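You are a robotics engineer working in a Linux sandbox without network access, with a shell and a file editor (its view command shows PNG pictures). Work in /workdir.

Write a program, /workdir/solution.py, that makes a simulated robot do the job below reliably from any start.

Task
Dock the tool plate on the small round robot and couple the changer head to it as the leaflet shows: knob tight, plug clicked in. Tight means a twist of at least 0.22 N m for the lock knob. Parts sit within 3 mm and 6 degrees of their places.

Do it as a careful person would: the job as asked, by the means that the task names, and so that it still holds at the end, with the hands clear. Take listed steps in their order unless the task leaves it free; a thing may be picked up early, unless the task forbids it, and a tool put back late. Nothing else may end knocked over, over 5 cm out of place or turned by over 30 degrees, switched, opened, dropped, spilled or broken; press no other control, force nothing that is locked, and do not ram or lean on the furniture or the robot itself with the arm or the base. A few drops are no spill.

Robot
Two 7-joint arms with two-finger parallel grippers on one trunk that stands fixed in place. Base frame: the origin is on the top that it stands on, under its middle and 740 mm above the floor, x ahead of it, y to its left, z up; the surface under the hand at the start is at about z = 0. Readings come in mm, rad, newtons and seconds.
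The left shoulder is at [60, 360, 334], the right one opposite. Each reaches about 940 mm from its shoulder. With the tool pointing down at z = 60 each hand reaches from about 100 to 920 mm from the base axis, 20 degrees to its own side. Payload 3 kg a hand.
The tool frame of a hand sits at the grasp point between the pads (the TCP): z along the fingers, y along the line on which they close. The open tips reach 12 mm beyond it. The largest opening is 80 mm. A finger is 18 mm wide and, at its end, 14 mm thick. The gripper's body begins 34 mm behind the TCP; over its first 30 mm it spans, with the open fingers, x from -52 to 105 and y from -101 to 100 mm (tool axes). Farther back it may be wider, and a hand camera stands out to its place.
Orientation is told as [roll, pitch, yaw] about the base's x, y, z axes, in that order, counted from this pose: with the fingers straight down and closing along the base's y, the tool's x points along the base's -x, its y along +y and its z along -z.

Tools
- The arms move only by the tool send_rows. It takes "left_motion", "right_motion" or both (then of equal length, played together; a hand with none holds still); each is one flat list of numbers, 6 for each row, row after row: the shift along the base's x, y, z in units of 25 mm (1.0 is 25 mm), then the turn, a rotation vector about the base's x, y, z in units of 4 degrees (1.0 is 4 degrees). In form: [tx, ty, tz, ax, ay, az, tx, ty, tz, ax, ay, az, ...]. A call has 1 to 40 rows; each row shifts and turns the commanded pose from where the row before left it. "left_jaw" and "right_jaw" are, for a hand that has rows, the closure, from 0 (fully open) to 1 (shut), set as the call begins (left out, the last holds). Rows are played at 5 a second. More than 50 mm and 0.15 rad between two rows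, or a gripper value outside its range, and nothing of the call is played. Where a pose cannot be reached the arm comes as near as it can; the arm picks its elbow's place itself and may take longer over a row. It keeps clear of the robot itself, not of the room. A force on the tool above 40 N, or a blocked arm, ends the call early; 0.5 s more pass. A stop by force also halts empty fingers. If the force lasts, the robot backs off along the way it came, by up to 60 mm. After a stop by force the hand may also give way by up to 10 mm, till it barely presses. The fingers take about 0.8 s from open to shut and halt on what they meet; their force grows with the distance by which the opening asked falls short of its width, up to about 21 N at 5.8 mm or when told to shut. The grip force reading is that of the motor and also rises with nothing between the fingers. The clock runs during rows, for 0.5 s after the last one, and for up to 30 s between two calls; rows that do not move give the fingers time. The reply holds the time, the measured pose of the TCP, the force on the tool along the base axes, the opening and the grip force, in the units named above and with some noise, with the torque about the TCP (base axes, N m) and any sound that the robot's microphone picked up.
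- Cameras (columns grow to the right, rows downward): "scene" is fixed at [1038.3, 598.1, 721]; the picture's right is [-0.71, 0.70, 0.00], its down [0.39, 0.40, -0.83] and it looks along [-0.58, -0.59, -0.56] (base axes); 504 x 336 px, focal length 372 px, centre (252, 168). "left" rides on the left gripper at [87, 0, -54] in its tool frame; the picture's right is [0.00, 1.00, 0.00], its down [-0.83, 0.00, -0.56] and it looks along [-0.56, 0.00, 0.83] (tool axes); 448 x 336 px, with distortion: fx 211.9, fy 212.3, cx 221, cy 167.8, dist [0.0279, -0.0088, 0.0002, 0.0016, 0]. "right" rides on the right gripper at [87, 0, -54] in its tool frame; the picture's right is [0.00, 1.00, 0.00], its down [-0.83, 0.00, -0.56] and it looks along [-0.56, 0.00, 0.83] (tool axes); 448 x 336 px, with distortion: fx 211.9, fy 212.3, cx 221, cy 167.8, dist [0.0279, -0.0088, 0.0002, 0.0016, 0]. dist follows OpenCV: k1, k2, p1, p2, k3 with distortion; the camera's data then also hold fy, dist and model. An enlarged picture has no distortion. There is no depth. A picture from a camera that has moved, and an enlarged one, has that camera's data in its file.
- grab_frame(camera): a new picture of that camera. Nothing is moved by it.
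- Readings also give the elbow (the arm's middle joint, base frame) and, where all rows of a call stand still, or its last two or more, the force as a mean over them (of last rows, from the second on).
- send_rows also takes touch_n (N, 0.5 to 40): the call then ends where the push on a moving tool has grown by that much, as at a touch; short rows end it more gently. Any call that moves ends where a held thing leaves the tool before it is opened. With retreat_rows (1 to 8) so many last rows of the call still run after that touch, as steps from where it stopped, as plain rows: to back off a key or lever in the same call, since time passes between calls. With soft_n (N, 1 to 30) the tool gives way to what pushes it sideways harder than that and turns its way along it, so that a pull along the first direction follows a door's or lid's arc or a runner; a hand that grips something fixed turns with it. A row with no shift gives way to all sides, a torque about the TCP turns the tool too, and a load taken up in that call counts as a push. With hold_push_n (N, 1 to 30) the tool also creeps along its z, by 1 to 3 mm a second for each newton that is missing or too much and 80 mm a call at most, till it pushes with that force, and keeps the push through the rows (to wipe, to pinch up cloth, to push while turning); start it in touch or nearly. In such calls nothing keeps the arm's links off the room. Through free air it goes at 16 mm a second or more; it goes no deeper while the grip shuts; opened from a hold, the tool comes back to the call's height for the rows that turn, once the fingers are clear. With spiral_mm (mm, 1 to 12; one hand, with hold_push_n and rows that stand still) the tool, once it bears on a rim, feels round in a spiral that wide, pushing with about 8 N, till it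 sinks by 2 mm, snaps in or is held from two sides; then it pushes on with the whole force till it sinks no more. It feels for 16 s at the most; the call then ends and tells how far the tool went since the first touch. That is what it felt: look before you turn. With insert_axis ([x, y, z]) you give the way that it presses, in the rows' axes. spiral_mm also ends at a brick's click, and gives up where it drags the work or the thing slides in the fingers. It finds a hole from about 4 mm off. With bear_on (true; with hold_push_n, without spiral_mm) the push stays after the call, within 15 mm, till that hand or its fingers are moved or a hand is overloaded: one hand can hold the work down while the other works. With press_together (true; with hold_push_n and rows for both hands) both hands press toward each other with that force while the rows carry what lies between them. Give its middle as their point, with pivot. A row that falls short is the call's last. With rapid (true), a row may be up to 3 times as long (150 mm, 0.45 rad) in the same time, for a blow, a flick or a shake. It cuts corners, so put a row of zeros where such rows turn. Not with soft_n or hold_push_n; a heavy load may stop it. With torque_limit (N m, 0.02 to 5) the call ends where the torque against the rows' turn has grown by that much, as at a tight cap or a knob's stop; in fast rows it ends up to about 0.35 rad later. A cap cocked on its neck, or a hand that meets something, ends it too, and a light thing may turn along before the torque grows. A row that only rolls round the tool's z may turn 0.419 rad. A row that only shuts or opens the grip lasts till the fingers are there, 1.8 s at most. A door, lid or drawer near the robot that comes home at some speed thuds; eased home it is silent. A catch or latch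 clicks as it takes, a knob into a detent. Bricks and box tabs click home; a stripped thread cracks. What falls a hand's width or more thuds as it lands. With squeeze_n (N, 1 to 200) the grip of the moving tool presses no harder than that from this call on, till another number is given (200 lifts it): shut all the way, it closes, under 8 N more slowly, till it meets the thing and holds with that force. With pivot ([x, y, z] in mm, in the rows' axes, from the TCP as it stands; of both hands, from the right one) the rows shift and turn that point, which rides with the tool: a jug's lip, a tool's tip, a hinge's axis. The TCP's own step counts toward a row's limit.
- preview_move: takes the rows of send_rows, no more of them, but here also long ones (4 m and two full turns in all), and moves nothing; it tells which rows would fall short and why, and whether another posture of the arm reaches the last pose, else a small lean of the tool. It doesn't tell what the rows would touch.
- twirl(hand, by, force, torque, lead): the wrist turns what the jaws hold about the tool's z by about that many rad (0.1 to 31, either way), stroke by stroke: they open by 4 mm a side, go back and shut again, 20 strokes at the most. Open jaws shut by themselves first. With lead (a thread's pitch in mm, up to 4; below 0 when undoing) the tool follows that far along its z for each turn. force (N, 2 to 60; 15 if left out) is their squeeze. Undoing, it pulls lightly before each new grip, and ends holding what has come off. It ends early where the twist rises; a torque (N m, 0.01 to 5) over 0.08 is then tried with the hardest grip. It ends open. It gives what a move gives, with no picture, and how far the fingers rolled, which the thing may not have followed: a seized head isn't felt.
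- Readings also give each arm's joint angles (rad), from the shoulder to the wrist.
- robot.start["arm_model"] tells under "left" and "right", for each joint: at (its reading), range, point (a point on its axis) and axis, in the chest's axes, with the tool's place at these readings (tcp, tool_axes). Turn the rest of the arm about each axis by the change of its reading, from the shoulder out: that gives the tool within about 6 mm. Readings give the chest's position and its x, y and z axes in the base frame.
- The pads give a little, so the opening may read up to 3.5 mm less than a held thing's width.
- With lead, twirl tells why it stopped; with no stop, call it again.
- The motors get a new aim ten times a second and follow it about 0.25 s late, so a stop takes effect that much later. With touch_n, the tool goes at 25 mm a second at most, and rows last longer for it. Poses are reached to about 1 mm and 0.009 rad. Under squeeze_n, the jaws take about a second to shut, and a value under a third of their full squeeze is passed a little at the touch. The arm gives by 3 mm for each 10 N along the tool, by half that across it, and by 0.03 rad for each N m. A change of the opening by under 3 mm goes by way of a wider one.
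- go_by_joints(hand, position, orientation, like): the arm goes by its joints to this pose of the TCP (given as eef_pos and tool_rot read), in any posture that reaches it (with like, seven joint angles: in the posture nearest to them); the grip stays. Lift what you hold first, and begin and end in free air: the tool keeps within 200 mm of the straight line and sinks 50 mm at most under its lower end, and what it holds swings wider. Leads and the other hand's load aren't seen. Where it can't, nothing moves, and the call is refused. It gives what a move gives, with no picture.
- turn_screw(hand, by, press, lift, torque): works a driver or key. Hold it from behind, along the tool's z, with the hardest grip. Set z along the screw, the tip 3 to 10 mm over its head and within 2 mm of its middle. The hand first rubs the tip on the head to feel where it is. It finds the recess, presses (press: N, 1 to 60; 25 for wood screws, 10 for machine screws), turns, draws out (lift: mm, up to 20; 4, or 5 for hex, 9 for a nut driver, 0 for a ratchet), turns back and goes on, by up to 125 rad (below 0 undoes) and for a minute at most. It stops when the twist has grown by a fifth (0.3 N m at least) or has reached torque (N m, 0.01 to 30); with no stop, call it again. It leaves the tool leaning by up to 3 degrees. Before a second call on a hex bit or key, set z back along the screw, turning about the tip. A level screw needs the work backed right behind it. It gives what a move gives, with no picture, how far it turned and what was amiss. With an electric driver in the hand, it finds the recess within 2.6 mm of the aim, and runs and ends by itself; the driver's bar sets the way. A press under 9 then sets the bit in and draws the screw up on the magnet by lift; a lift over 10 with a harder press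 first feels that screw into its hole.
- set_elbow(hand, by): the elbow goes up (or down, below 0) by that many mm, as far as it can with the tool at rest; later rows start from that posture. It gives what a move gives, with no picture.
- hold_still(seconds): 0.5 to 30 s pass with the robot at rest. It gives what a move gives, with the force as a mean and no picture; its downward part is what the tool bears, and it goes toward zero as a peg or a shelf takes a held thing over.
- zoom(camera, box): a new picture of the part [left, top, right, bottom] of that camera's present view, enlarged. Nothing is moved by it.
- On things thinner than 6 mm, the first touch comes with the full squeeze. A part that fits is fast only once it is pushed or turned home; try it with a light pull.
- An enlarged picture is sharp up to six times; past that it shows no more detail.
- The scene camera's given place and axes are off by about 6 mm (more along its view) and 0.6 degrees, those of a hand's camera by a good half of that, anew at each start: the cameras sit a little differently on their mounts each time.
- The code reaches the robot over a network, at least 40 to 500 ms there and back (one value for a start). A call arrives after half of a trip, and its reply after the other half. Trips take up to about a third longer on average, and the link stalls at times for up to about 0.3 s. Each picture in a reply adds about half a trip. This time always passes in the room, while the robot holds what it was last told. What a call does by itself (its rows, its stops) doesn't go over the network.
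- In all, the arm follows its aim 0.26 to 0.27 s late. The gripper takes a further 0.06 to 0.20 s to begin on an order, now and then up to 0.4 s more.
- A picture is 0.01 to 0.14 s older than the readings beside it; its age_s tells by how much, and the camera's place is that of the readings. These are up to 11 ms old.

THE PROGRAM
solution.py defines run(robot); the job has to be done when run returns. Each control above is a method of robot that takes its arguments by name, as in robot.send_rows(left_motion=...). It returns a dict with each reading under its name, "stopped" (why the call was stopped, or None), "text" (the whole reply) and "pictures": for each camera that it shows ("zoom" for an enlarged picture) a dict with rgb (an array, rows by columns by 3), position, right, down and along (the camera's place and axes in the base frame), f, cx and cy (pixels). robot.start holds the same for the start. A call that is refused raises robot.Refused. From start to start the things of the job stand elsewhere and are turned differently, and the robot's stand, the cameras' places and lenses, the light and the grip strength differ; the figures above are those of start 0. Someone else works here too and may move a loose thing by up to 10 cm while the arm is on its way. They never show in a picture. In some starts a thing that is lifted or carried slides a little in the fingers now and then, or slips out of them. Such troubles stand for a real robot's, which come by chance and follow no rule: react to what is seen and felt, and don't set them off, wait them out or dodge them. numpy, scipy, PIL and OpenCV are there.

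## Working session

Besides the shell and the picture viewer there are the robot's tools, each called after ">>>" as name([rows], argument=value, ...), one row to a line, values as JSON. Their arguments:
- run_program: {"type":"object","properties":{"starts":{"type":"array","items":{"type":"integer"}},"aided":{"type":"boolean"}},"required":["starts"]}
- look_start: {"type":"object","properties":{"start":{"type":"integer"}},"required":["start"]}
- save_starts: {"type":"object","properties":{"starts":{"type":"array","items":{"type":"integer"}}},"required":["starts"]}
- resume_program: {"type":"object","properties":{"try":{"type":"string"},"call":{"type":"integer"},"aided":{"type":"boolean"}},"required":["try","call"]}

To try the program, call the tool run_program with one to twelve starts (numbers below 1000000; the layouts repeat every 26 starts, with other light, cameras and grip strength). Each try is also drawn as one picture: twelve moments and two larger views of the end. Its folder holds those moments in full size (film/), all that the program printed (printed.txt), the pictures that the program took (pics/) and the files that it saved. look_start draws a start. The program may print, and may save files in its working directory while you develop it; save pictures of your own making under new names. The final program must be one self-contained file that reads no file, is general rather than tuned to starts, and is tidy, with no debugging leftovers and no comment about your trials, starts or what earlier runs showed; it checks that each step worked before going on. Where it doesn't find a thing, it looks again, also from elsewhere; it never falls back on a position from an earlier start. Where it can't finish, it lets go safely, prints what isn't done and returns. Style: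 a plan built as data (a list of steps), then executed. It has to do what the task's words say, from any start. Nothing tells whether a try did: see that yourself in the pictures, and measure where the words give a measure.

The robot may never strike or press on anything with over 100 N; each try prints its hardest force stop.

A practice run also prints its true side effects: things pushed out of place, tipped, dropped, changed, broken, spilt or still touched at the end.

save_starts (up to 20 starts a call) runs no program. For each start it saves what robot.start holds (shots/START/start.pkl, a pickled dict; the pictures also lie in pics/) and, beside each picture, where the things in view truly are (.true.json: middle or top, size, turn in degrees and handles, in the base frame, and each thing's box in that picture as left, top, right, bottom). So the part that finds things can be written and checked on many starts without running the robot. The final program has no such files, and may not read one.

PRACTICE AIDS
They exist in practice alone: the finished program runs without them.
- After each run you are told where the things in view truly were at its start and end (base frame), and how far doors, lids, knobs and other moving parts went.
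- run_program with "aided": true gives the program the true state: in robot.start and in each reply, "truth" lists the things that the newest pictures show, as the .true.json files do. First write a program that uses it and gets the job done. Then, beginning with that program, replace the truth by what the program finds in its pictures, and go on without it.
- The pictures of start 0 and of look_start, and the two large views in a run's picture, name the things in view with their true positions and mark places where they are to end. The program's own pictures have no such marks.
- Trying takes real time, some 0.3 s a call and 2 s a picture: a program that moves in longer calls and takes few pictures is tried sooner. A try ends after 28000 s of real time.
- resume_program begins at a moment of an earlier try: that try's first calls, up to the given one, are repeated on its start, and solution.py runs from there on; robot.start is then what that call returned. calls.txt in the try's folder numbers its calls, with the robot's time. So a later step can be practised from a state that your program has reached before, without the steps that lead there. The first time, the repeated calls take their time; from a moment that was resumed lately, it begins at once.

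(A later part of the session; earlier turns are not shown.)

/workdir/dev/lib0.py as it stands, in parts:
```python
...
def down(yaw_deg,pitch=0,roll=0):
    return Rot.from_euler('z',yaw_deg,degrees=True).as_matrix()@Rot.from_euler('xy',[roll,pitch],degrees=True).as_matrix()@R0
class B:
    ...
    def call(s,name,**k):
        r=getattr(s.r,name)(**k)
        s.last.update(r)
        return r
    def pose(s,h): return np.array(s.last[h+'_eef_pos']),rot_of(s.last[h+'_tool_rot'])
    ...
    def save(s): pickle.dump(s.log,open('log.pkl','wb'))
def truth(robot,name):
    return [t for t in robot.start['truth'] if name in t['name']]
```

View /workdir/v/a.png

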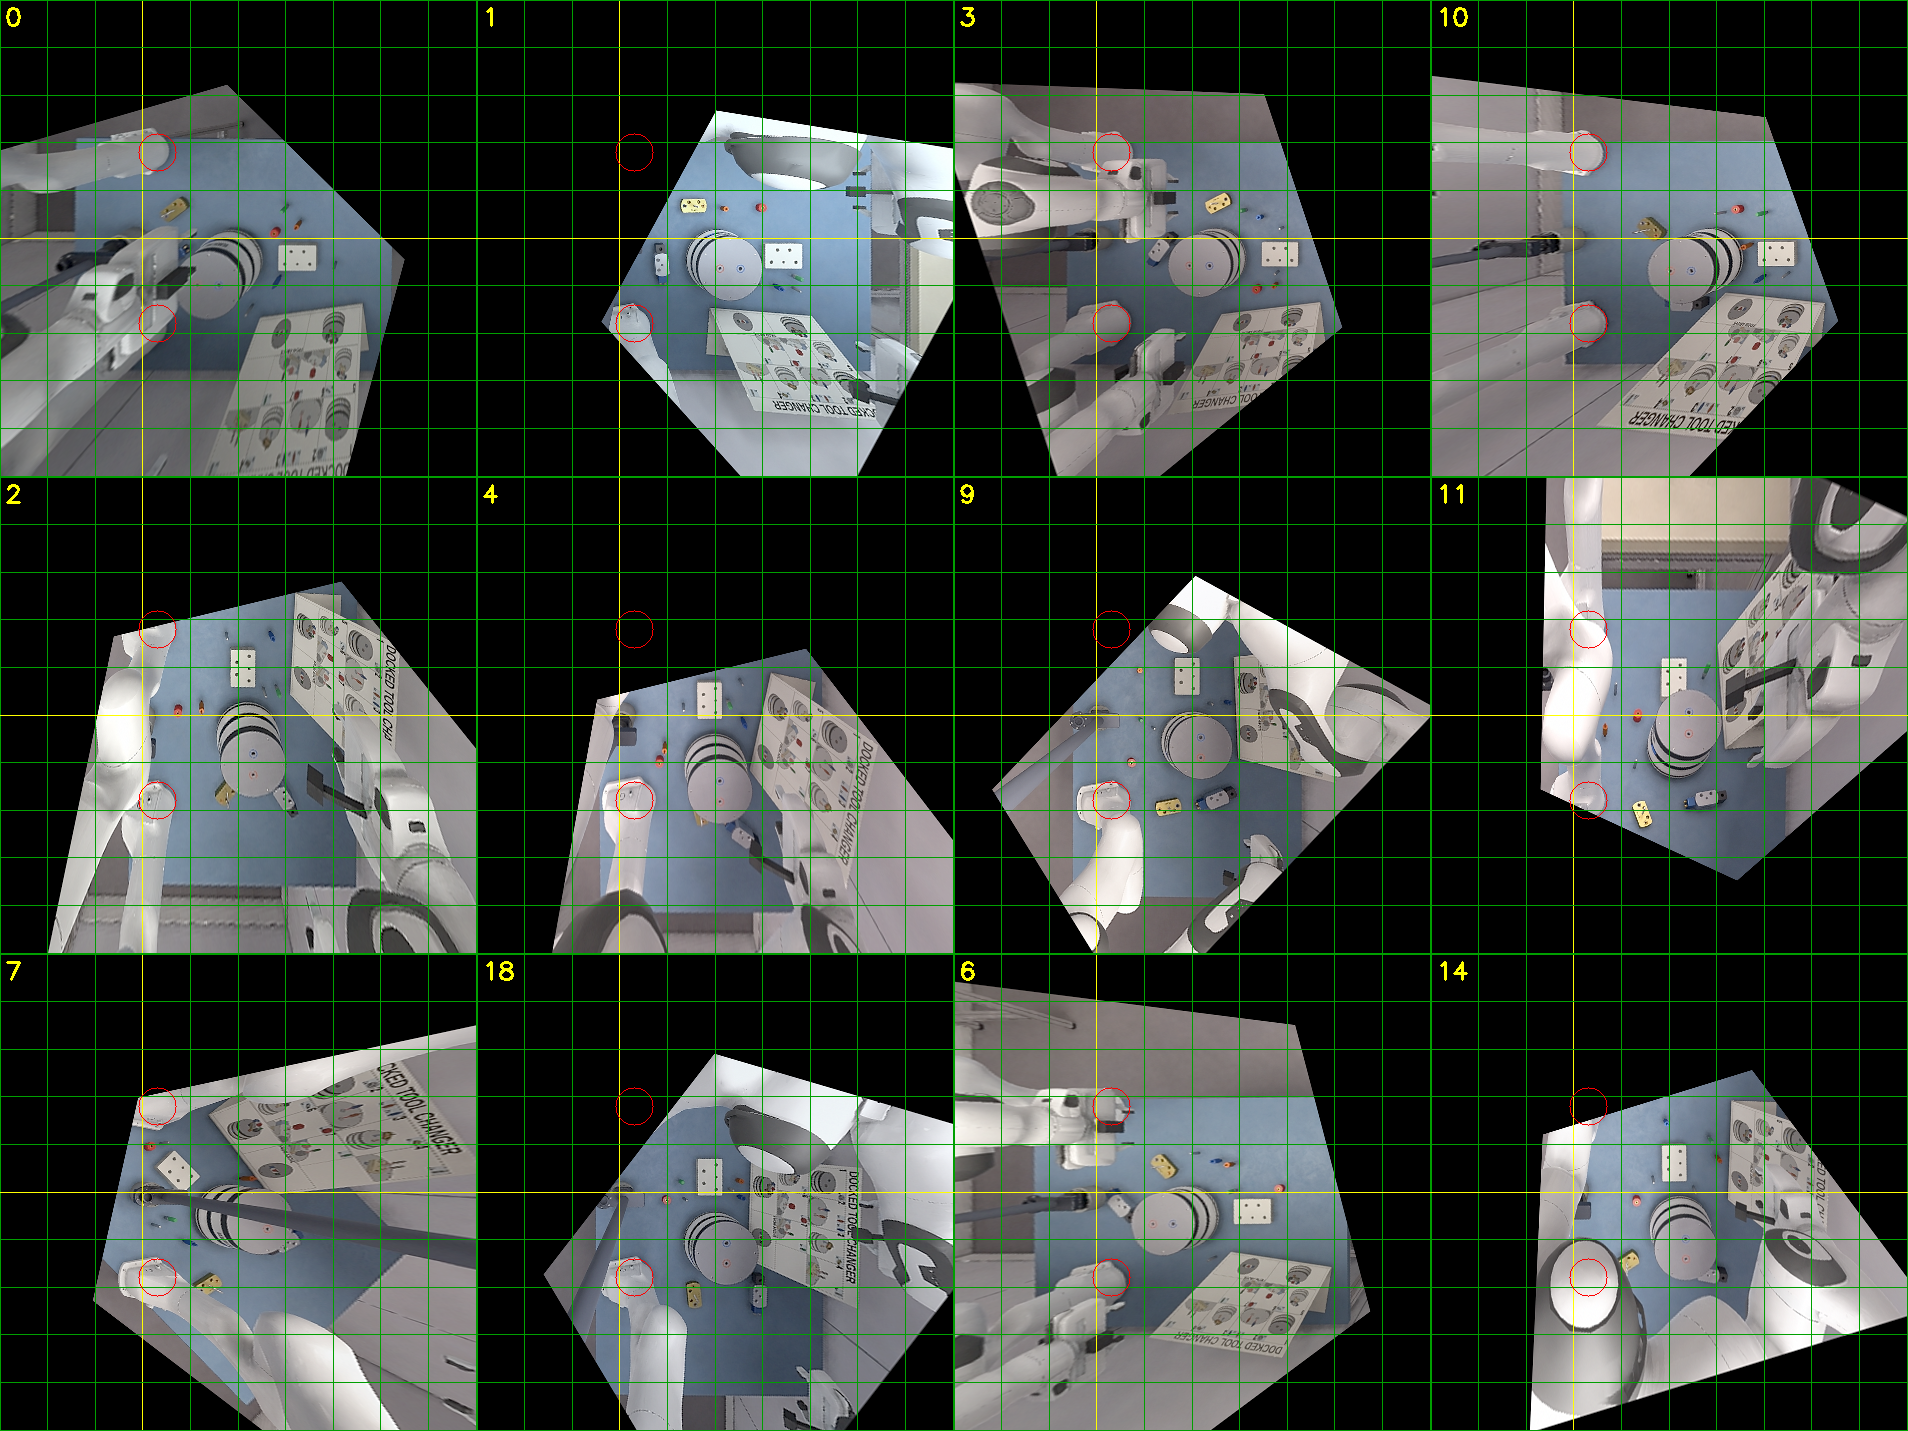

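```bash
cd /workdir; cat > dev/lib1.py <<'EOF'
class M:
    def __init__(s,robot):
        s.robot=robot; s.b=B(robot); s.cmd={h:[s.b.pose(h)[0],0.] for h in('left','right')}; s.KEYS=set(robot.start)
    def go(s,h,p=None,yaw=None,step=45,jaw=None,rest=0,**k):
        b=s.b; p0,y0=s.cmd[h]; yaw=y0 if yaw is None else yaw
        p=p0 if p is None else np.array(p,float); d=p-p0; w=np.array([0,0,np.radians(yaw-y0)])
        n=int(max(1,np.ceil(np.linalg.norm(d)/step),np.ceil(np.linalg.norm(w)/0.14)))
        kw={h+'_motion':[float(x) for x in (list(d/n/25)+list(np.degrees(w)/n/4))*n+[0]*6*rest]}
        if jaw is not None: kw[h+'_jaw']=jaw
        r=b.call('send_rows',**kw,**k); p1,R1=b.pose(h)
        print(' ',h[0],np.round(p,1),'err',np.round(p1-p,1),np.round(np.degrees(Rot.from_matrix(R1@down(yaw).T).as_rotvec()),1),(r['stopped'] or '')[:70],'F',r[h+'_force'],r[h+'_ft_torque'],'w',r[h+'_gripper_width'],r['time_s'],[(k,r[k]) for k in r if k not in s.KEYS and 'mean' not in k and 'stopped' not in k and 'allow' not in k])
        s.cmd[h]=[p+0.3*(p1-p),yaw]
        if r['stopped']: s.cmd[h][0]=np.array([p[0],p[1],p1[2]])
        return r
    def settle(s,h,p,yaw=None):
        s.go(h,p,yaw)
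        for i in range(3):
            e=np.array(p)-s.b.pose(h)[0]
            if np.linalg.norm(e[:2])<.6: break
            s.cmd[h][0]=np.array(p)-e*.8; s.go(h,p)
    def snap(s,h,box=(91,110,351,305)):
        r=s.robot.zoom(camera=h,box=list(box)); p,R=s.b.pose(h); s.b.log.append(dict(tag='hand',h=h,p=p,R=R,pic=r['pictures']['zoom'],w=s.b.last[h+'_gripper_width'])); return r
    def where(s,h,name,near):
        r=s.robot.grab_frame(camera=h)
        T=[t for t in r['truth'] if name in t['name']]
        if not T: print('   not seen',name); return None
        t=min(T,key=lambda t:np.linalg.norm(np.array(t['centre'])[:2]-near[:2])); print('   truth',t['name'],t['centre'],t['yaw'],t['tilt'],t['foot_top_z'],'tcp',s.b.pose(h)[0]); return t
EOF
cat > dev/e6.py <<'EOF'
def run(robot):
    m=M(robot); b=m.b; h='left'
    rob=np.array(truth(robot,'round')[0]['centre']); bias=np.zeros(3)
    def wrap(y,lo): return (y-lo)%360+lo
    def pick(name,i,z,opening,yaw=None):
        t=truth(robot,name)[i]; c=np.array(t['centre'])
        m.go(h,[*m.cmd[h][0][:2],270])
        y=wrap(np.degrees(np.arctan2(*(rob-c)[1::-1])),-250) if yaw is None else yaw(t)
        for zz in (270,170,z+50,z+50):
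            m.go(h,[c[0],c[1],zz],y,jaw=1-opening/80); t=m.where(h,name,c) or t; c=np.array(t['centre'])
            if yaw: y=yaw(t)
        m.settle(h,[c[0],c[1],z+45],y); m.go(h,[c[0],c[1],z],step=15,touch_n=6)
        m.go(h,jaw=1,rest=3); m.snap(h); m.go(h,[c[0],c[1],270]); m.snap(h)
    def put(c,z,depth,yaw,opening,force=10,release=True):
        c=np.array([c[0],c[1],0])+bias
        m.go(h,c+[0,0,270],yaw); m.settle(h,c+[0,0,z+depth+4]); m.snap(h)
        r=m.go(h,c+[0,0,z-8],step=2,touch_n=force); print('   expected',z,'at',b.pose(h)[0]); m.snap(h)
        if release:
            m.go(h,jaw=1-opening/80,rest=3); m.go(h,c+[0,0,z+50]); m.snap(h); m.go(h,c+[0,0,270])
    def W(x,y): return rob[:2]-np.array([x,y])
    m.go('right',[330,-400,400])
    print('blue'); pick('blue',0,29,40,lambda t:-30); put(W(-38,0),117,12,0,36)
    print('orange'); pick('orange',0,29,40); put(W(38,0),117,12,0,36)
    print('plate'); t=truth(robot,'plate')[0]; c=np.array(t['centre'])
    for zz in (270,170,100):
        m.go(h,[c[0],c[1],zz],wrap(t['yaw'],-250),jaw=0); t=m.where(h,'plate',c) or t; c=np.array(t['centre'])
    m.go(h,[c[0],c[1],40]); m.go(h,[c[0],c[1],13],step=2,touch_n=4); z=b.pose('left')[0][2]; m.snap(h); m.go(h,[c[0],c[1],60])
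    pick('plate',0,z+1.5,80,lambda t:wrap(t['yaw'],-250)); put(W(0,0),125+z+1.5,12,-180,80)
    print('pin'); pick('pin',0,30,32); put(W(20,15),159,12,37,28)
    print('pin'); pick('pin',1,30,32); put(W(-20,15),159,12,-37,28)
    print('head'); pick('head',0,18,80,lambda t:wrap(t['yaw']+180,-200)); put(W(0,0),141+18,38,0,80)
    print('knob'); pick('knob',0,14.5,56); put(W(0,0),179+14.5-2,3,-60,55,force=5,release=False)
    for i in range(3):
        r=b.call('twirl',hand=h,by=25,lead=1.25,torque=0.3); print([l for l in r['text'].split('\n') if not l.startswith(('right','chest'))]); m.snap(h); m.where(h,'knob',rob)
        if r['stopped']: break
    b.save()
EOF
cat dev/lib0.py dev/lib1.py dev/e6.py > solution.py; python3 -c "
import pickle; print([t['name'] for t in pickle.load(open('shots/12/start.pkl','rb')).get('truth',[])])"
```

```text
[]
```

>>> run_program(starts=[12], aided=true)

```text
start 12: the program ran to its end; ended at 448 s after 197 calls; force stops 0; side effects: none; picture: runs/008_start12/film.png
truly, at the start (base frame, mm): blue rest post middle [773.0, 25.0, 25.0], turned -95.0 degrees; orange rest post middle [324.0, 113.0, 25.0], turned -154.0 degrees; oval tool plate middle [442.0, 170.0, 27.0], turned 70.0 degrees; guide pin middle [604.0, 62.0, 18.0], turned 66.0 degrees; guide pin middle [572.0, 23.0, 18.0], turned -123.0 degrees; changer head middle [151.0, -101.0, 13.0], turned -179.0 degrees; lock knob middle [267.0, 104.0, 9.0], turned 97.0 degrees; code plug middle [651.0, -148.0, 22.0], turned 69.0 degrees; leaflet middle [778.0, -338.0, 133.0], turned 163.0 degrees; peg holder middle [670.0, -60.0, 9.0], turned -180.0 degrees; small round robot middle [400.0, -80.0, 50.0], turned -180.0 degrees
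truly, at the end (base frame, mm): blue rest post middle [438.0, -80.0, 113.0], turned -56.0 degrees; orange rest post middle [362.0, -80.0, 113.0], turned -79.0 degrees; oval tool plate middle [400.0, -80.0, 151.0], turned -179.0 degrees; guide pin middle [380.0, -96.0, 146.0], turned -119.0 degrees; guide pin middle [420.0, -95.0, 146.0], turned -11.0 degrees; changer head middle [195.0, -13.0, 13.0], turned 166.0 degrees; lock knob middle [400.0, -80.0, 175.0], turned -88.0 degrees; code plug middle [651.0, -148.0, 22.0], turned 69.0 degrees; small round robot middle [400.0, -80.0, 50.0], turned 180.0 degrees; peg holder middle [670.0, -60.0, 9.0], turned -180.0 degrees
 []
  l [267.  104.   14.5] err [ 0.5  0.  -1.8] [ 0.2 -0.   0.3]  F [0.3, -0.4, -0.4] [0.04, -0.03, 0.0] w 56.0 251.7 []
  l [267.2 104.   14. ] err [ 0.4  0.1 -1.2] [ 0.2 -0.   0.3]  F [0.2, -0.4, -1.3] [0.02, 0.01, 0.0] w 35.8 253.8 []
  l [267. 104. 270.] err [-1.3  0.   0.1] [ 0.2 -0.   0.3]  F [-0.3, 0.0, -0.4] [0.03, -0.01, -0.04] w 35.8 256.4 []
  l [400. -80. 270.] err [ 0.4 -1.1  1.3] [-0.2  0.   0.3]  F [-0.3, 1.2, -0.5] [0.0, -0.03, -0.04] w 35.8 259.7 []
  l [400.  -80.  198.5] err [-1.4 -1.5 -1. ] [-0.2  0.   0.3]  F [-0.3, 0.5, -0.6] [-0.02, 0.0, 0.01] w 35.8 261.8 []
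  l [400.  -80.  198.5] err [0.2 0.3 0. ] [-0.2  0.1  0.3]  F [0.2, 0.2, -0.7] [0.02, -0.01, 0.02] w 35.8 262.9 []
  l [400.  -80.  183.5] err [-0.2  0.6  7.3] [-0.2  0.1  0.3] stopped in row 7 (left hand): the force on the tool changed by as much F [0.0, 0.5, 0.1] [0.01, -0.03, -0.01] w 35.8 265.6 []
   expected 191.5 at [399.8 -79.4 190.8]
['time_s: 333.0', 'left_eef_pos: [399.3, -78.9, 186.5]', 'left_tool_rot: [0.007, 0.011, 2.096]', 'left_force: [0.3, 0.6, -0.1]', 'left_mean force: [-0.03, -0.14, 0.08]', 'left_ft_torque: [-0.01, 0.02, 0.01]', 'left_gripper_width: 54.6', 'left_grasp_force: 0.1', 'left_joint angles: [0.176, 0.291, 0.742, 2.192, -0.279, 0.74, -3.084]', 'left_elbow: [196.7, 276.3, 616.7]', 'fingers rolled: 18.85', 'strokes: 7']
   truth lock knob [400.0, -80.0, 179.0] 92.0 0 [170.0, 188.0] tcp [399.3 -78.9 186.5]
['time_s: 399.5', 'left_eef_pos: [398.7, -79.8, 183.7]', 'left_tool_rot: [-0.002, -0.007, 1.402]', 'left_force: [0.5, -0.3, -0.3]', 'left_mean force: [0.27, 0.08, -0.05]', 'left_ft_torque: [-0.05, 0.01, 0.03]', 'left_gripper_width: 54.2', 'left_grasp_force: 0.0', 'left_joint angles: [-0.12, 0.457, 1.066, 2.162, -0.56, 0.831, -3.583]', 'left_elbow: [242.4, 306.5, 600.0]', 'fingers rolled: 16.406', 'strokes: 6']
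   truth lock knob [400.0, -80.0, 176.0] -122.0 0 [167.0, 185.0] tcp [398.7 -79.8 183.7]
['time_s: 447.1', 'left_eef_pos: [399.0, -80.2, 188.7]', 'left_tool_rot: [-0.012, -0.014, 2.599]', 'left_force: [0.1, 0.2, 0.0]', 'left_mean force: [-0.03, 0.09, -0.26]', 'left_ft_torque: [-0.03, -0.04, -0.01]', 'left_gripper_width: 54.0', 'left_grasp_force: 0.1', 'left_joint angles: [0.058, 0.349, 0.878, 2.161, -0.38, 0.81, -2.505]', 'left_elbow: [215.4, 287.3, 613.0]', 'fingers rolled: 5.533', 'strokes: 5', 'stopped: the twist at the wrist rose to the torque asked for']
   truth lock knob [400.0, -80.0, 175.0] -88.0 0 [166.0, 184.0] tcp [399.  -80.2 188.7]
```

```bash
cd /workdir; cut -c1-900 runs/008_start12/printed.txt | sed -e 's/the force on the tool changed by as much as was asked/touch/' | grep -v "None F" | awk '{print substr($0,1,($0 ~ /^\[/)?900:150)}'
```

```text
  r [ 330. -400.  400.] err [-2.9 -0.5  0.7] [0. 0. 0.]  F [0.6, 0.7, 0.1] [0.01, -0.02, -0.03] w 79.9 3.1 []
blue
  l [462.7 296.6 270. ] err [-0.2 -1.7  0.2] [0.  0.1 0. ]  F [-0.6, 0.0, 0.3] [0.02, 0.02, 0.0] w 80.0 4.6 []
  l [773.  25. 270.] err [-0.8  2.8 -1.2] [-0.   0.3  0.1]  F [-0.1, 0.4, 1.1] [0.0, 0.03, -0.01] w 40.1 7.7 []
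   truth blue rest post [773.0, 25.0, 25.0] -95.0 0 [0.0, 49.0] tcp [772.2  27.8 268.8]
  l [773.  25. 170.] err [1.4 2.1 0.3] [-0.   0.2  0.2]  F [-0.3, 0.1, 0.1] [-0.01, -0.01, -0.01] w 40.1 9.6 []
   truth blue rest post [773.0, 25.0, 25.0] -95.0 0 [0.0, 49.0] tcp [774.4  27.1 170.3]
  l [773.  25.  79.] err [-0.1  0.3  1.5] [0.  0.3 0.2]  F [0.4, 0.3, -0.4] [0.01, -0.03, -0.04] w 40.1 11.7 []
   truth blue rest post [773.0, 25.0, 25.0] -95.0 0 [0.0, 49.0] tcp [772.9  25.3  80.5]
  l [773.  25.  79.] err [-1.  -0.1  0.7] [0.  0.3 0.2]  F [0.1, -0.6, 0.2] [0.02, 0.01, -0.04] w 40.1 13.3 []
   truth blue rest post [773.0, 25.0, 25.0] -95.0 0 [0.0, 49.0] tcp [772.   24.9  79.7]
  l [773.  25.  74.] err [0.2 0.3 0.2] [0.  0.3 0.2]  F [0.3, 0.1, 0.7] [0.01, -0.02, -0.01] w 40.1 14.9 []
  l [773.  25.  29.] err [ 0.6 -0.6  0.2] [0.  0.3 0.2]  F [0.4, 0.3, 0.7] [0.0, -0.03, -0.01] w 40.1 17.6 []
  l [773.2  24.8  29.1] err [ 0.3 -0.4  0.1] [0.  0.3 0.2]  F [-0.7, -0.1, -0.2] [0.0, 0.0, -0.03] w 19.4 19.6 []
  l [773.  25. 270.] err [-1.2 -3.1 -1.5] [0.  0.3 0.2]  F [-0.7, 0.0, -1.1] [0.0, 0.01, 0.01] w 19.4 23.0 []
  l [438. -80. 270.] err [ 1.   1.  -0.7] [-0.1 -0.2 -0.2]  F [-0.4, 0.3, 0.2] [-0.01, -0.01, 0.0] w 19.4 26.9 []
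  l [438. -80. 133.] err [ 2.7 -0.4  2. ] [-0.1 -0.1 -0.2]  F [-0.4, 0.5, -0.7] [0.01, -0.03, 0.01] w 19.4 28.6 []
  l [438. -80. 133.] err [0.6 0.8 0.2] [-0.  -0.1 -0.2]  F [0.8, -0.4, -0.4] [0.02, 0.0, -0.04] w 19.4 29.7 []
  l [438. -80. 133.] err [-0.2  0.3 -1.1] [-0.  -0.1 -0.2]  F [-0.3, -0.5, 0.3] [0.02, -0.02, -0.02] w 19.4 30.9 []
  l [438. -80. 109.] err [0.3 0.2 8.6] [-0.1 -0.3 -0.2] stopped in row 11 (left hand): the force on the tool changed by as muc F [2.7, 0.1, -0.3] [-0.
   expected 117 at [438.3 -79.8 117.6]
  l [438.  -80.  117.6] err [-2.   0.4 -0.5] [-0.  -0.2 -0.2]  F [0.4, -0.4, -0.4] [-0.03, 0.03, -0.02] w 36.3 37.0 []
  l [438. -80. 167.] err [-0.9 -1.5 -0.7] [-0.  -0.2 -0.2]  F [-0.4, -0.6, 0.0] [0.03, 0.0, -0.01] w 36.3 38.4 []
  l [438. -80. 270.] err [-0.9  0.7 -1.8] [-0.  -0.3 -0.2]  F [0.1, -0.2, 0.0] [0.0, -0.03, -0.04] w 36.3 40.4 []
orange
  l [437.7 -79.8 270. ] err [-0.6  0.5 -1.1] [-0.  -0.2 -0.2]  F [0.6, 0.4, 0.2] [0.03, 0.01, -0.04] w 36.3 41.4 []
  l [324. 113. 270.] err [ 0.3  0.3 -0.3] [-0.3 -0.1 -0.3]  F [0.6, 0.3, 0.4] [-0.03, -0.02, 0.03] w 40.3 44.1 []
   truth orange rest post [324.0, 113.0, 25.0] -154.0 0 [0.0, 49.0] tcp [324.3 113.3 269.7]
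  l [324. 113. 170.] err [0.5 0.8 0. ] [-0.1 -0.  -0.1]  F [0.2, 0.2, -0.5] [0.01, -0.01, 0.01] w 40.3 46.1 []
   truth orange rest post [324.0, 113.0, 25.0] -154.0 0 [0.0, 49.0] tcp [324.5 113.8 170. ]
  l [324. 113.  79.] err [1.1 0.3 1.7] [ 0.1  0.1 -0.1]  F [0.0, 0.1, 0.0] [-0.02, 0.01, 0.02] w 40.3 48.0 []
   truth orange rest post [324.0, 113.0, 25.0] -154.0 0 [0.0, 49.0] tcp [325.1 113.3  80.7]
  l [324. 113.  79.] err [ 0.  -0.2  0.7] [-0.   0.1 -0.1]  F [-0.9, -0.2, 0.5] [0.03, -0.03, -0.04] w 40.3 49.7 []
   truth orange rest post [324.0, 113.0, 25.0] -154.0 0 [0.0, 49.0] tcp [324.  112.8  79.7]
  l [324. 113.  74.] err [ 0.  -0.3  0.4] [ 0.1  0.1 -0.1]  F [0.2, 0.2, -0.4] [-0.01, -0.02, 0.01] w 40.3 51.5 []
  l [324. 113.  29.] err [-0.3  0.1 -0.6] [-0.   0.1 -0. ]  F [-0.1, -1.1, -0.2] [0.01, -0.02, 0.03] w 40.3 54.1 []
  l [323.9 113.   28.8] err [-0.2  0.2 -0.3] [-0.   0.1 -0. ]  F [0.4, -0.2, 0.1] [0.04, -0.01, 0.02] w 19.4 56.2 []
  l [324. 113. 270.] err [-0.3  0.6  0.4] [-0.   0.1 -0.1]  F [0.1, -0.5, -0.1] [0.01, -0.02, 0.0] w 19.4 58.9 []
  l [362. -80. 270.] err [-0.5 -0.8 -0.2] [ 0.1 -0.  -0.1]  F [-0.1, 0.2, -1.1] [-0.04, 0.02, -0.01] w 19.4 63.0 []
  l [362. -80. 133.] err [-1.1  0.2 -0.5] [ 0.1 -0.1 -0.1]  F [0.2, 0.1, 0.6] [0.0, -0.01, -0.04] w 19.4 64.7 []
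  l [362. -80. 133.] err [ 0.4 -0.2  0.5] [ 0.1 -0.  -0.1]  F [-0.1, 0.2, -0.4] [-0.01, -0.02, 0.03] w 19.4 65.8 []
  l [362. -80. 109.] err [0.  0.2 7.9] [ 0.1 -0.  -0.1] stopped in row 13 (left hand): the force on the tool changed by as muc F [0.3, 0.7, 0.3] [-0.0
   expected 117 at [362.  -79.8 116.9]
  l [362.  -80.  116.9] err [ 0.   0.2 -0.1] [ 0.1 -0.  -0.1]  F [0.2, 0.1, 0.3] [0.03, 0.0, -0.02] w 36.2 72.1 []
  l [362. -80. 167.] err [0.  0.6 0.1] [ 0.1 -0.  -0.1]  F [0.5, 0.0, -0.7] [-0.01, 0.02, 0.0] w 36.2 73.5 []
  l [362. -80. 270.] err [-0.8  0.6 -0.4] [ 0.1 -0.  -0.1]  F [0.3, -0.2, 0.6] [-0.01, 0.03, 0.02] w 36.2 75.6 []
plate
  l [442. 170. 270.] err [-0.3 -0.4  0.2] [ 0.  -0.3 -0.1]  F [0.3, 0.2, -0.2] [0.0, -0.02, -0.03] w 79.9 79.0 []
   truth oval tool plate [442.0, 170.0, 27.0] 70.0 0 [0.0, 54.0] tcp [441.7 169.6 270.2]
  l [442. 170. 170.] err [-0.5 -0.6  0.3] [ 0.  -0.3 -0.1]  F [0.6, 0.5, -0.9] [0.04, 0.01, -0.01] w 79.9 81.1 []
   truth oval tool plate [442.0, 170.0, 27.0] 70.0 0 [0.0, 54.0] tcp [441.5 169.4 170.3]
  l [442. 170. 100.] err [-0.5 -0.4 -0.4] [ 0.1 -0.1 -0.1]  F [-0.1, 0.7, -0.3] [-0.01, 0.0, -0.03] w 79.9 82.8 []
   truth oval tool plate [442.0, 170.0, 27.0] 70.0 0 [0.0, 54.0] tcp [441.5 169.6  99.6]
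  l [442. 170.  40.] err [-0.4  0.9 -0.5] [ 0.1 -0.1  0. ]  F [-0.2, 0.2, 0.3] [-0.04, 0.01, -0.03] w 79.9 84.7 []
  l [442. 170.  13.] err [-0.2 -0.8  6.9] [ 0.  -0.3 -0.1] stopped in row 12 (left hand): the force on the tool changed by as muc F [0.0, -0.4, 0.2] [
  l [442. 170.  60.] err [ 1.   1.  -0.1] [ 0.  -0.3 -0.1]  F [0.2, 0.2, -0.3] [0.0, 0.05, 0.02] w 79.9 89.7 []
  l [442.3 170.3 270. ] err [-1.4 -0.1 -0.5] [ 0.  -0.3 -0.1]  F [-0.2, 0.5, -0.2] [0.0, 0.02, 0.02] w 79.9 91.5 []
  l [442. 170. 270.] err [-1.   0.  -0.6] [ 0.  -0.3 -0.1]  F [0.7, 0.2, -0.4] [0.02, 0.02, 0.0] w 79.9 92.6 []
   truth oval tool plate [442.0, 170.0, 27.0] 70.0 0 [0.0, 54.0] tcp [441.  170.  269.4]
  l [442. 170. 170.] err [-0.3 -1.2 -1.7] [ 0.1 -0.1 -0.1]  F [-0.7, -0.3, 0.8] [0.01, -0.01, 0.03] w 79.9 94.6 []
   truth oval tool plate [442.0, 170.0, 27.0] 70.0 0 [0.0, 54.0] tcp [441.7 168.8 168.3]
  l [442.  170.   71.4] err [-1.3 -1.9 -0.3] [ 0.  -0.3 -0.1]  F [-0.2, 0.5, 0.9] [0.02, 0.01, -0.05] w 79.9 96.6 []
   truth oval tool plate [442.0, 170.0, 27.0] 70.0 0 [0.0, 54.0] tcp [440.7 168.1  71.1]
  l [442.  170.   71.4] err [-0.5  0.  -0.2] [ 0.  -0.3 -0.1]  F [-0.2, 0.6, 0.7] [-0.02, 0.01, 0.01] w 79.9 98.2 []
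   truth oval tool plate [442.0, 170.0, 27.0] 70.0 0 [0.0, 54.0] tcp [441.5 170.   71.2]
  l [442.  170.   66.4] err [ 0.2 -1.2  0.8] [ 0.  -0.3 -0.1]  F [-0.4, -0.1, -0.1] [-0.01, 0.0, 0.0] w 79.9 99.8 []
  l [442.  170.   66.4] err [ 0.5  0.3 -0.2] [ 0.  -0.3 -0.1]  F [0.3, 0.3, -0.1] [0.0, -0.04, -0.01] w 79.9 100.8 []
  l [442.  170.   21.4] err [0.8 0.7 0.7] [ 0.  -0.3 -0.1]  F [0.2, 0.6, 0.1] [0.01, 0.03, 0.03] w 79.9 103.5 []
  l [442.2 170.2  21.6] err [0.3 0.6 0.3] [ 0.1 -0.1 -0.1]  F [0.1, 0.8, -0.3] [-0.09, -0.12, 0.04] w 53.9 105.6 []
  l [442. 170. 270.] err [0.2 1.7 1.6] [ 0.1 -0.1 -0.1]  F [1.2, -0.1, -2.3] [0.0, 0.01, -0.03] w 53.9 108.1 []
  l [400. -80. 270.] err [-0.3  1.5 -0.2] [ 0.  -0.1  0.2]  F [0.2, 0.3, -2.0] [-0.03, 0.0, 0.01] w 53.9 116.0 []
  l [400.  -80.  162.4] err [ 0.3 -0.5 -1.4] [ 0.  -0.2  0.4]  F [-0.8, 0.5, -1.6] [0.01, 0.01, -0.01] w 53.9 117.5 []
  l [400.  -80.  138.4] err [ 0.1 -0.1  7.6] [0.1 0.  0.3] stopped in row 12 (left hand): the force on the tool changed by as muc F [-0.5, 0.3, -2.9] 
   expected 146.4 at [400.1 -80.1 146. ]
  l [400. -80. 146.] err [1.2 0.  0.1] [0.1 0.  0.3]  F [0.5, -0.3, 0.2] [-0.02, -0.01, 0.02] w 80.2 124.0 []
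  l [400.  -80.  196.4] err [ 0.5 -0.8 -0.8] [ 0.1 -0.1  0.3]  F [-1.0, -0.5, 0.5] [0.03, 0.01, -0.03] w 80.2 125.3 []
  l [400. -80. 270.] err [ 1.7 -0.6 -0.5] [ 0.1 -0.1  0.2]  F [0.8, 0.6, 0.2] [0.03, 0.01, -0.01] w 80.2 127.0 []
pin
  l [400.5 -80.2 270. ] err [ 0.4 -0.9 -0.9] [0.1 0.  0.2]  F [-0.6, -0.3, -0.2] [0.01, -0.03, -0.05] w 80.2 128.1 []
  l [604.  62. 270.] err [-1.1 -1.2  1.5] [ 0.2 -0.   0.3]  F [0.1, 0.1, 0.0] [0.02, 0.07, 0.0] w 32.2 130.2 []
   truth guide pin [604.0, 62.0, 18.0] 66.0 0 [0.0, 36.0] tcp [602.9  60.8 271.5]
  l [604.  62. 170.] err [-1.1  0.7  0. ] [ 0.1 -0.1  0. ]  F [-0.2, 0.4, -0.1] [0.07, -0.04, -0.04] w 32.2 132.3 []
   truth guide pin [604.0, 62.0, 18.0] 66.0 0 [0.0, 36.0] tcp [602.9  62.7 170. ]
  l [604.  62.  80.] err [-0.7  0.9  0.7] [-0.2  0.   0. ]  F [-0.7, -0.7, 0.1] [0.06, 0.03, 0.01] w 32.2 134.3 []
   truth guide pin [604.0, 62.0, 18.0] 66.0 0 [0.0, 36.0] tcp [603.3  62.9  80.7]
  l [604.  62.  80.] err [-1.   0.9 -0.6] [-0.1 -0.1  0. ]  F [0.3, 0.4, 0.2] [0.0, -0.03, 0.01] w 32.2 135.8 []
   truth guide pin [604.0, 62.0, 18.0] 66.0 0 [0.0, 36.0] tcp [603.   62.9  79.4]
  l [604.  62.  75.] err [-0.5  0.7 -0.4] [-0.1 -0.1  0. ]  F [-0.1, 0.2, -1.4] [0.01, 0.03, 0.0] w 32.2 137.4 []
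  l [604.  62.  75.] err [ 0.9  0.2 -0.3] [-0.2  0.   0. ]  F [0.1, 0.3, 0.2] [0.02, 0.0, 0.0] w 32.2 138.5 []
  l [604.  62.  75.] err [-0.3 -0.3 -0.3] [-0.1 -0.1  0. ]  F [0.5, -0.9, 0.2] [0.04, 0.03, -0.02] w 32.2 139.5 []
  l [604.  62.  30.] err [-0.4 -0.5 -0.7] [-0.2  0.   0. ]  F [0.4, -0.3, 0.1] [0.0, 0.0, 0.0] w 32.2 142.2 []
  l [603.9  61.8  29.8] err [-0.2 -0.2 -0.1] [-0.1 -0.1  0. ]  F [0.9, -0.8, -0.1] [-0.02, 0.02, -0.01] w 11.5 144.4 []
  l [604.  62. 270.] err [-0.5 -1.   1.6] [-0.1 -0.1  0. ]  F [-0.4, -0.3, -0.8] [0.01, -0.02, 0.04] w 11.5 147.0 []
  l [380. -95. 270.] err [1.2 0.2 0.9] [-0.1  0.2 -0.3]  F [0.5, -0.9, 0.1] [0.03, -0.01, 0.06] w 11.5 153.1 []
  l [380. -95. 175.] err [-1.1  0.8  0.7] [-0.   0.   0.3]  F [-0.1, -0.4, -0.4] [-0.01, -0.01, 0.0] w 11.5 154.6 []
  l [380. -95. 175.] err [ 0.4 -0.2 -0.3] [0.1 0.1 0.3]  F [0.1, 0.2, -0.4] [0.01, 0.0, 0.0] w 11.5 155.7 []
  l [380. -95. 151.] err [ 1.7 -0.8  6.7] [-0.   0.   0.3] stopped in row 12 (left hand): the force on the tool changed by as muc F [-0.5, 0.3, 1.2] [
   expected 159 at [381.7 -95.8 157.7]
  l [380.  -95.  157.7] err [ 1.6 -0.7  0. ] [-0.   0.   0.3]  F [0.5, -0.7, -0.6] [0.0, -0.02, -0.01] w 28.1 162.2 []
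  l [380. -95. 209.] err [ 1.4 -0.9 -0.4] [-0.   0.   0.3]  F [-1.0, -0.4, 0.3] [-0.02, -0.02, 0.02] w 28.1 163.4 []
  l [380. -95. 270.] err [ 0.4  1.4 -0.1] [-0.   0.   0.3]  F [0.2, 0.2, 0.0] [0.0, -0.01, 0.0] w 28.1 165.3 []
pin
  l [380.1 -94.6 270. ] err [0.4 0.9 0. ] [-0.   0.   0.3]  F [0.3, -0.4, -0.4] [0.0, 0.01, 0.0] w 28.1 166.4 []
  l [572.  23. 270.] err [ 0.3 -0.9  0.2] [ 0.2 -0.   0. ]  F [-0.1, -0.7, -0.4] [-0.01, -0.01, -0.03] w 31.9 172.0 []
   truth guide pin [572.0, 23.0, 18.0] -123.0 0 [0.0, 36.0] tcp [572.3  22.1 270.2]
  l [572.  23. 170.] err [1.9 0.4 2.5] [0.1 0.1 0.2]  F [-0.8, -0.5, 0.3] [0.02, 0.02, 0.01] w 31.9 174.0 []
   truth guide pin [572.0, 23.0, 18.0] -123.0 0 [0.0, 36.0] tcp [573.9  23.4 172.5]
  l [572.  23.  80.] err [ 1.6 -1.6 -0.6] [0.1 0.1 0.2]  F [-0.5, -0.4, 0.5] [0.0, 0.05, -0.03] w 31.9 176.0 []
   truth guide pin [572.0, 23.0, 18.0] -123.0 0 [0.0, 36.0] tcp [573.6  21.4  79.4]
  l [572.  23.  80.] err [ 1.5 -1.3 -0.4] [0.1 0.1 0.2]  F [-0.4, 0.3, -0.5] [0.06, -0.02, -0.02] w 31.9 177.5 []
   truth guide pin [572.0, 23.0, 18.0] -123.0 0 [0.0, 36.0] tcp [573.5  21.7  79.6]
  l [572.  23.  75.] err [-0.4 -0.7 -0.4] [0.1 0.1 0.2]  F [0.6, 0.1, 0.1] [0.03, -0.01, 0.03] w 31.9 179.2 []
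  l [572.  23.  75.] err [ 0.2  0.6 -0.3] [0.1 0.1 0.2]  F [0.3, 0.0, 0.5] [0.03, 0.0, -0.01] w 31.9 180.3 []
  l [572.  23.  75.] err [ 0.3  0.5 -0.3] [0.1 0.1 0.2]  F [-0.3, -0.1, 0.8] [-0.02, 0.0, 0.03] w 31.9 181.4 []
  l [572.  23.  30.] err [0.2 0.2 0.8] [0.1 0.1 0.2]  F [-0.3, -0.1, -0.7] [0.0, 0.01, 0.03] w 31.9 184.1 []
  l [572.1  23.1  30.2] err [0.1 0.  0.7] [0.1 0.1 0.2]  F [-0.6, -0.1, -0.2] [0.03, -0.03, 0.0] w 11.0 186.2 []
  l [572.  23. 270.] err [ 1.1  2.  -2. ] [0.2 0.1 0.2]  F [0.4, 0.1, -1.5] [0.01, -0.02, 0.0] w 11.0 188.8 []
  l [420. -95. 270.] err [-1.5  0.2 -1.3] [-0.1  0.1 -0. ]  F [-0.2, 0.6, 0.3] [0.01, -0.01, -0.01] w 11.0 193.0 []
  l [420. -95. 175.] err [-1.1 -0.1 -0.5] [-0.1  0.1  0.4]  F [0.3, -1.2, 0.5] [0.01, 0.0, 0.02] w 11.0 194.6 []
  l [420. -95. 175.] err [-1.3  0.  -0.4] [-0.1  0.1  0.4]  F [0.0, 0.2, -0.5] [-0.04, 0.03, -0.01] w 11.0 195.6 []
  l [420. -95. 175.] err [ 0.4 -0.1  0.5] [-0.1  0.1  0.4]  F [-0.2, -0.2, 0.2] [-0.03, 0.01, -0.02] w 11.0 196.6 []
  l [420. -95. 151.] err [ 0.5 -0.6  7.9] [-0.1  0.1  0.4] stopped in row 13 (left hand): the force on the tool changed by as muc F [-0.2, 0.5, 2.3] [
   expected 159 at [420.5 -95.6 158.9]
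  l [420.  -95.  158.9] err [ 0.5 -0.5  0. ] [-0.1  0.1  0.4]  F [-0.4, 0.2, 0.7] [0.0, 0.02, -0.03] w 28.3 203.3 []
  l [420. -95. 209.] err [ 0.3 -0.5  0.7] [-0.2 -0.   0.4]  F [1.0, -0.3, -0.3] [0.0, 0.01, 0.01] w 28.3 204.5 []
  l [420. -95. 270.] err [-0.5 -0.7  0.1] [-0.1  0.1  0.4]  F [-0.2, -0.3, 0.4] [-0.05, 0.03, 0.02] w 28.3 206.3 []
head
  l [419.8 -95.2 270. ] err [-0.2 -0.7  0.1] [-0.1  0.1  0.4]  F [-0.1, -0.3, -0.4] [0.02, 0.0, 0.01] w 28.3 207.4 []
  l [ 151. -101.  270.] err [ 0.1 -0.6 -0.1] [-0.1 -0.4  0.3]  F [-0.3, 0.1, -0.4] [0.0, 0.03, -0.03] w 79.8 209.4 []
   truth changer head [151.0, -101.0, 13.0] -179.0 0 [0.0, 26.0] tcp [ 151.1 -101.6  269.9]
  l [ 151. -101.  170.] err [1.8 0.8 1.6] [ 0.  -0.1 -0. ]  F [-0.8, -0.2, 1.4] [0.0, 0.01, 0.01] w 79.8 211.3 []
   truth changer head [151.0, -101.0, 13.0] -179.0 0 [0.0, 26.0] tcp [ 152.8 -100.2  171.6]
  l [ 151. -101.   68.] err [-1.2  1.  -0.6] [ 0.  -0.1  0.1]  F [0.7, -0.1, -0.2] [-0.04, 0.0, 0.03] w 79.8 213.3 []
   truth changer head [151.0, -101.0, 13.0] -179.0 0 [0.0, 26.0] tcp [ 149.8 -100.    67.4]
  l [ 151. -101.   68.] err [-0.3  0.4 -0.6] [ 0.  -0.1 -0. ]  F [-0.1, 0.1, 0.1] [-0.02, -0.04, 0.0] w 79.8 214.9 []
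   truth changer head [151.0, -101.0, 13.0] -179.0 0 [0.0, 26.0] tcp [ 150.7 -100.6   67.4]
  l [ 151. -101.   63.] err [-0.3  0.5  0.2] [ 0.  -0.1 -0. ]  F [0.5, 0.2, 0.5] [0.0, 0.02, -0.02] w 79.8 216.5 []
  l [ 151. -101.   18.] err [-0.6  0.7 -0.2] [ 0.  -0.1 -0. ]  F [0.0, -0.3, 0.8] [0.02, 0.0, 0.0] w 79.8 219.2 []
  l [ 150.8 -100.8   17.9] err [-0.4  0.6  0.1] [ 0.  -0.2 -0. ]  F [-1.1, -0.9, 0.5] [-0.01, 0.05, -0.05] w 54.1 221.2 []
  l [ 151. -101.  270.] err [-0.6 -1.4 -2.3] [ 0.2 -0.2 -0. ]  F [-0.3, 0.4, -5.3] [-0.02, 0.01, 0.01] w 54.1 223.9 []
  l [400. -80. 270.] err [ 0.   1.3 -2.2] [-0.2  0.1  0.1]  F [0.3, -0.1, -3.8] [0.03, -0.01, -0.03] w 54.1 227.2 []
  l [400. -80. 201.] err [2.  1.6 1.6] [-0.2  0.1  0.1]  F [-1.2, 0.1, -5.1] [0.01, -0.03, 0.0] w 54.1 229.3 []
  l [400. -80. 201.] err [ 0.2 -0.3 -0.3] [-0.2  0.1  0.1]  F [0.4, -1.0, -4.7] [-0.03, -0.03, 0.0] w 54.1 230.4 []
  l [400. -80. 151.] err [-0.7 -1.4 44.9] [-0.2  0.1  0.1] stopped in row 6 (left hand): the force on the tool changed by as much F [-0.6, 0.8, -2.4] 
   expected 159 at [399.3 -81.4 195.9]
  l [400.  -80.  195.9] err [ 0.3 -1.2 -0.3] [-0.2  0.1  0.1]  F [0.2, 0.3, -0.3] [-0.04, -0.03, 0.0] w 80.0 235.6 []
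  l [400. -80. 209.] err [-1.  -1.2 -0.3] [-0.2  0.1  0.1]  F [0.8, 0.5, 0.0] [0.0, -0.01, 0.01] w 80.0 236.7 []
  l [400. -80. 270.] err [-0.4  0.  -1.3] [-0.2  0.1  0.1]  F [-0.5, 0.3, 0.6] [0.02, -0.02, -0.02] w 80.0 238.5 []
knob
  l [399.9 -80.  270. ] err [ 0.2 -0.5 -0.2] [-0.2  0.1  0.1]  F [-0.4, -0.3, 0.3] [-0.03, 0.02, 0.02] w 80.0 239.6 []
  l [267. 104. 270.] err [-0.6  0.9 -0.6] [-0.1 -0.2  0.1]  F [-0.2, 0.4, -1.2] [0.01, 0.02, 0.02] w 56.0 241.9 []
   truth lock knob [267.0, 104.0, 9.0] 97.0 0 [0.0, 18.0] tcp [266.4 104.9 269.4]
  l [267. 104. 170.] err [ 0.4 -1.2  1. ] [0.1 0.1 0.3]  F [-0.5, 0.2, -0.5] [0.0, -0.01, -0.02] w 56.0 243.8 []
   truth lock knob [267.0, 104.0, 9.0] 97.0 0 [0.0, 18.0] tcp [267.4 102.8 171. ]
  l [267.  104.   64.5] err [1.8 0.8 1.7] [0.1 0.1 0.3]  F [-0.1, 0.3, 0.4] [-0.01, -0.01, -0.01] w 56.0 245.8 []
   truth lock knob [267.0, 104.0, 9.0] 97.0 0 [0.0, 18.0] tcp [268.8 104.8  66.2]
  l [267.  104.   64.5] err [ 0.6 -0.2  0.7] [ 0.2 -0.   0.3]  F [-0.2, -0.2, -0.4] [-0.02, 0.02, 0.02] w 56.0 247.4 []
   truth lock knob [267.0, 104.0, 9.0] 97.0 0 [0.0, 18.0] tcp [267.6 103.8  65.2]
  l [267.  104.   59.5] err [-0.2 -0.1  0.7] [ 0.2 -0.   0.3]  F [-0.8, 0.3, 0.0] [0.02, -0.02, -0.01] w 56.0 249.0 []
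  l [267.  104.   14.5] err [ 0.5  0.  -1.8] [ 0.2 -0.   0.3]  F [0.3, -0.4, -0.4] [0.04, -0.03, 0.0] w 56.0 251.7 []
  l [267.2 104.   14. ] err [ 0.4  0.1 -1.2] [ 0.2 -0.   0.3]  F [0.2, -0.4, -1.3] [0.02, 0.01, 0.0] w 35.8 253.8 []
  l [267. 104. 270.] err [-1.3  0.   0.1] [ 0.2 -0.   0.3]  F [-0.3, 0.0, -0.4] [0.03, -0.01, -0.04] w 35.8 256.4 []
  l [400. -80. 270.] err [ 0.4 -1.1  1.3] [-0.2  0.   0.3]  F [-0.3, 1.2, -0.5] [0.0, -0.03, -0.04] w 35.8 259.7 []
  l [400.  -80.  198.5] err [-1.4 -1.5 -1. ] [-0.2  0.   0.3]  F [-0.3, 0.5, -0.6] [-0.02, 0.0, 0.01] w 35.8 261.8 []
  l [400.  -80.  198.5] err [0.2 0.3 0. ] [-0.2  0.1  0.3]  F [0.2, 0.2, -0.7] [0.02, -0.01, 0.02] w 35.8 262.9 []
  l [400.  -80.  183.5] err [-0.2  0.6  7.3] [-0.2  0.1  0.3] stopped in row 7 (left hand): the force on the tool changed by as much F [0.0, 0.5, 0.1]
   expected 191.5 at [399.8 -79.4 190.8]
['time_s: 333.0', 'left_eef_pos: [399.3, -78.9, 186.5]', 'left_tool_rot: [0.007, 0.011, 2.096]', 'left_force: [0.3, 0.6, -0.1]', 'left_mean force: [-0.03, -0.14, 0.08]', 'left_ft_torque: [-0.01, 0.02, 0.01]', 'left_gripper_width: 54.6', 'left_grasp_force: 0.1', 'left_joint angles: [0.176, 0.291, 0.742, 2.192, -0.279, 0.74, -3.084]', 'left_elbow: [196.7, 276.3, 616.7]', 'fingers rolled: 18.85', 'strokes: 7']
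   truth lock knob [400.0, -80.0, 179.0] 92.0 0 [170.0, 188.0] tcp [399.3 -78.9 186.5]
['time_s: 399.5', 'left_eef_pos: [398.7, -79.8, 183.7]', 'left_tool_rot: [-0.002, -0.007, 1.402]', 'left_force: [0.5, -0.3, -0.3]', 'left_mean force: [0.27, 0.08, -0.05]', 'left_ft_torque: [-0.05, 0.01, 0.03]', 'left_gripper_width: 54.2', 'left_grasp_force: 0.0', 'left_joint angles: [-0.12, 0.457, 1.066, 2.162, -0.56, 0.831, -3.583]', 'left_elbow: [242.4, 306.5, 600.0]', 'fingers rolled: 16.406', 'strokes: 6']
   truth lock knob [400.0, -80.0, 176.0] -122.0 0 [167.0, 185.0] tcp [398.7 -79.8 183.7]
['time_s: 447.1', 'left_eef_pos: [399.0, -80.2, 188.7]', 'left_tool_rot: [-0.012, -0.014, 2.599]', 'left_force: [0.1, 0.2, 0.0]', 'left_mean force: [-0.03, 0.09, -0.26]', 'left_ft_torque: [-0.03, -0.04, -0.01]', 'left_gripper_width: 54.0', 'left_grasp_force: 0.1', 'left_joint angles: [0.058, 0.349, 0.878, 2.161, -0.38, 0.81, -2.505]', 'left_elbow: [215.4, 287.3, 613.0]', 'fingers rolled: 5.533', 'strokes: 5', 'stopped: the twist at the wrist rose to the torque asked for']
   truth lock knob [400.0, -80.0, 175.0] -88.0 0 [166.0, 184.0] tcp [399.  -80.2 188.7]
```

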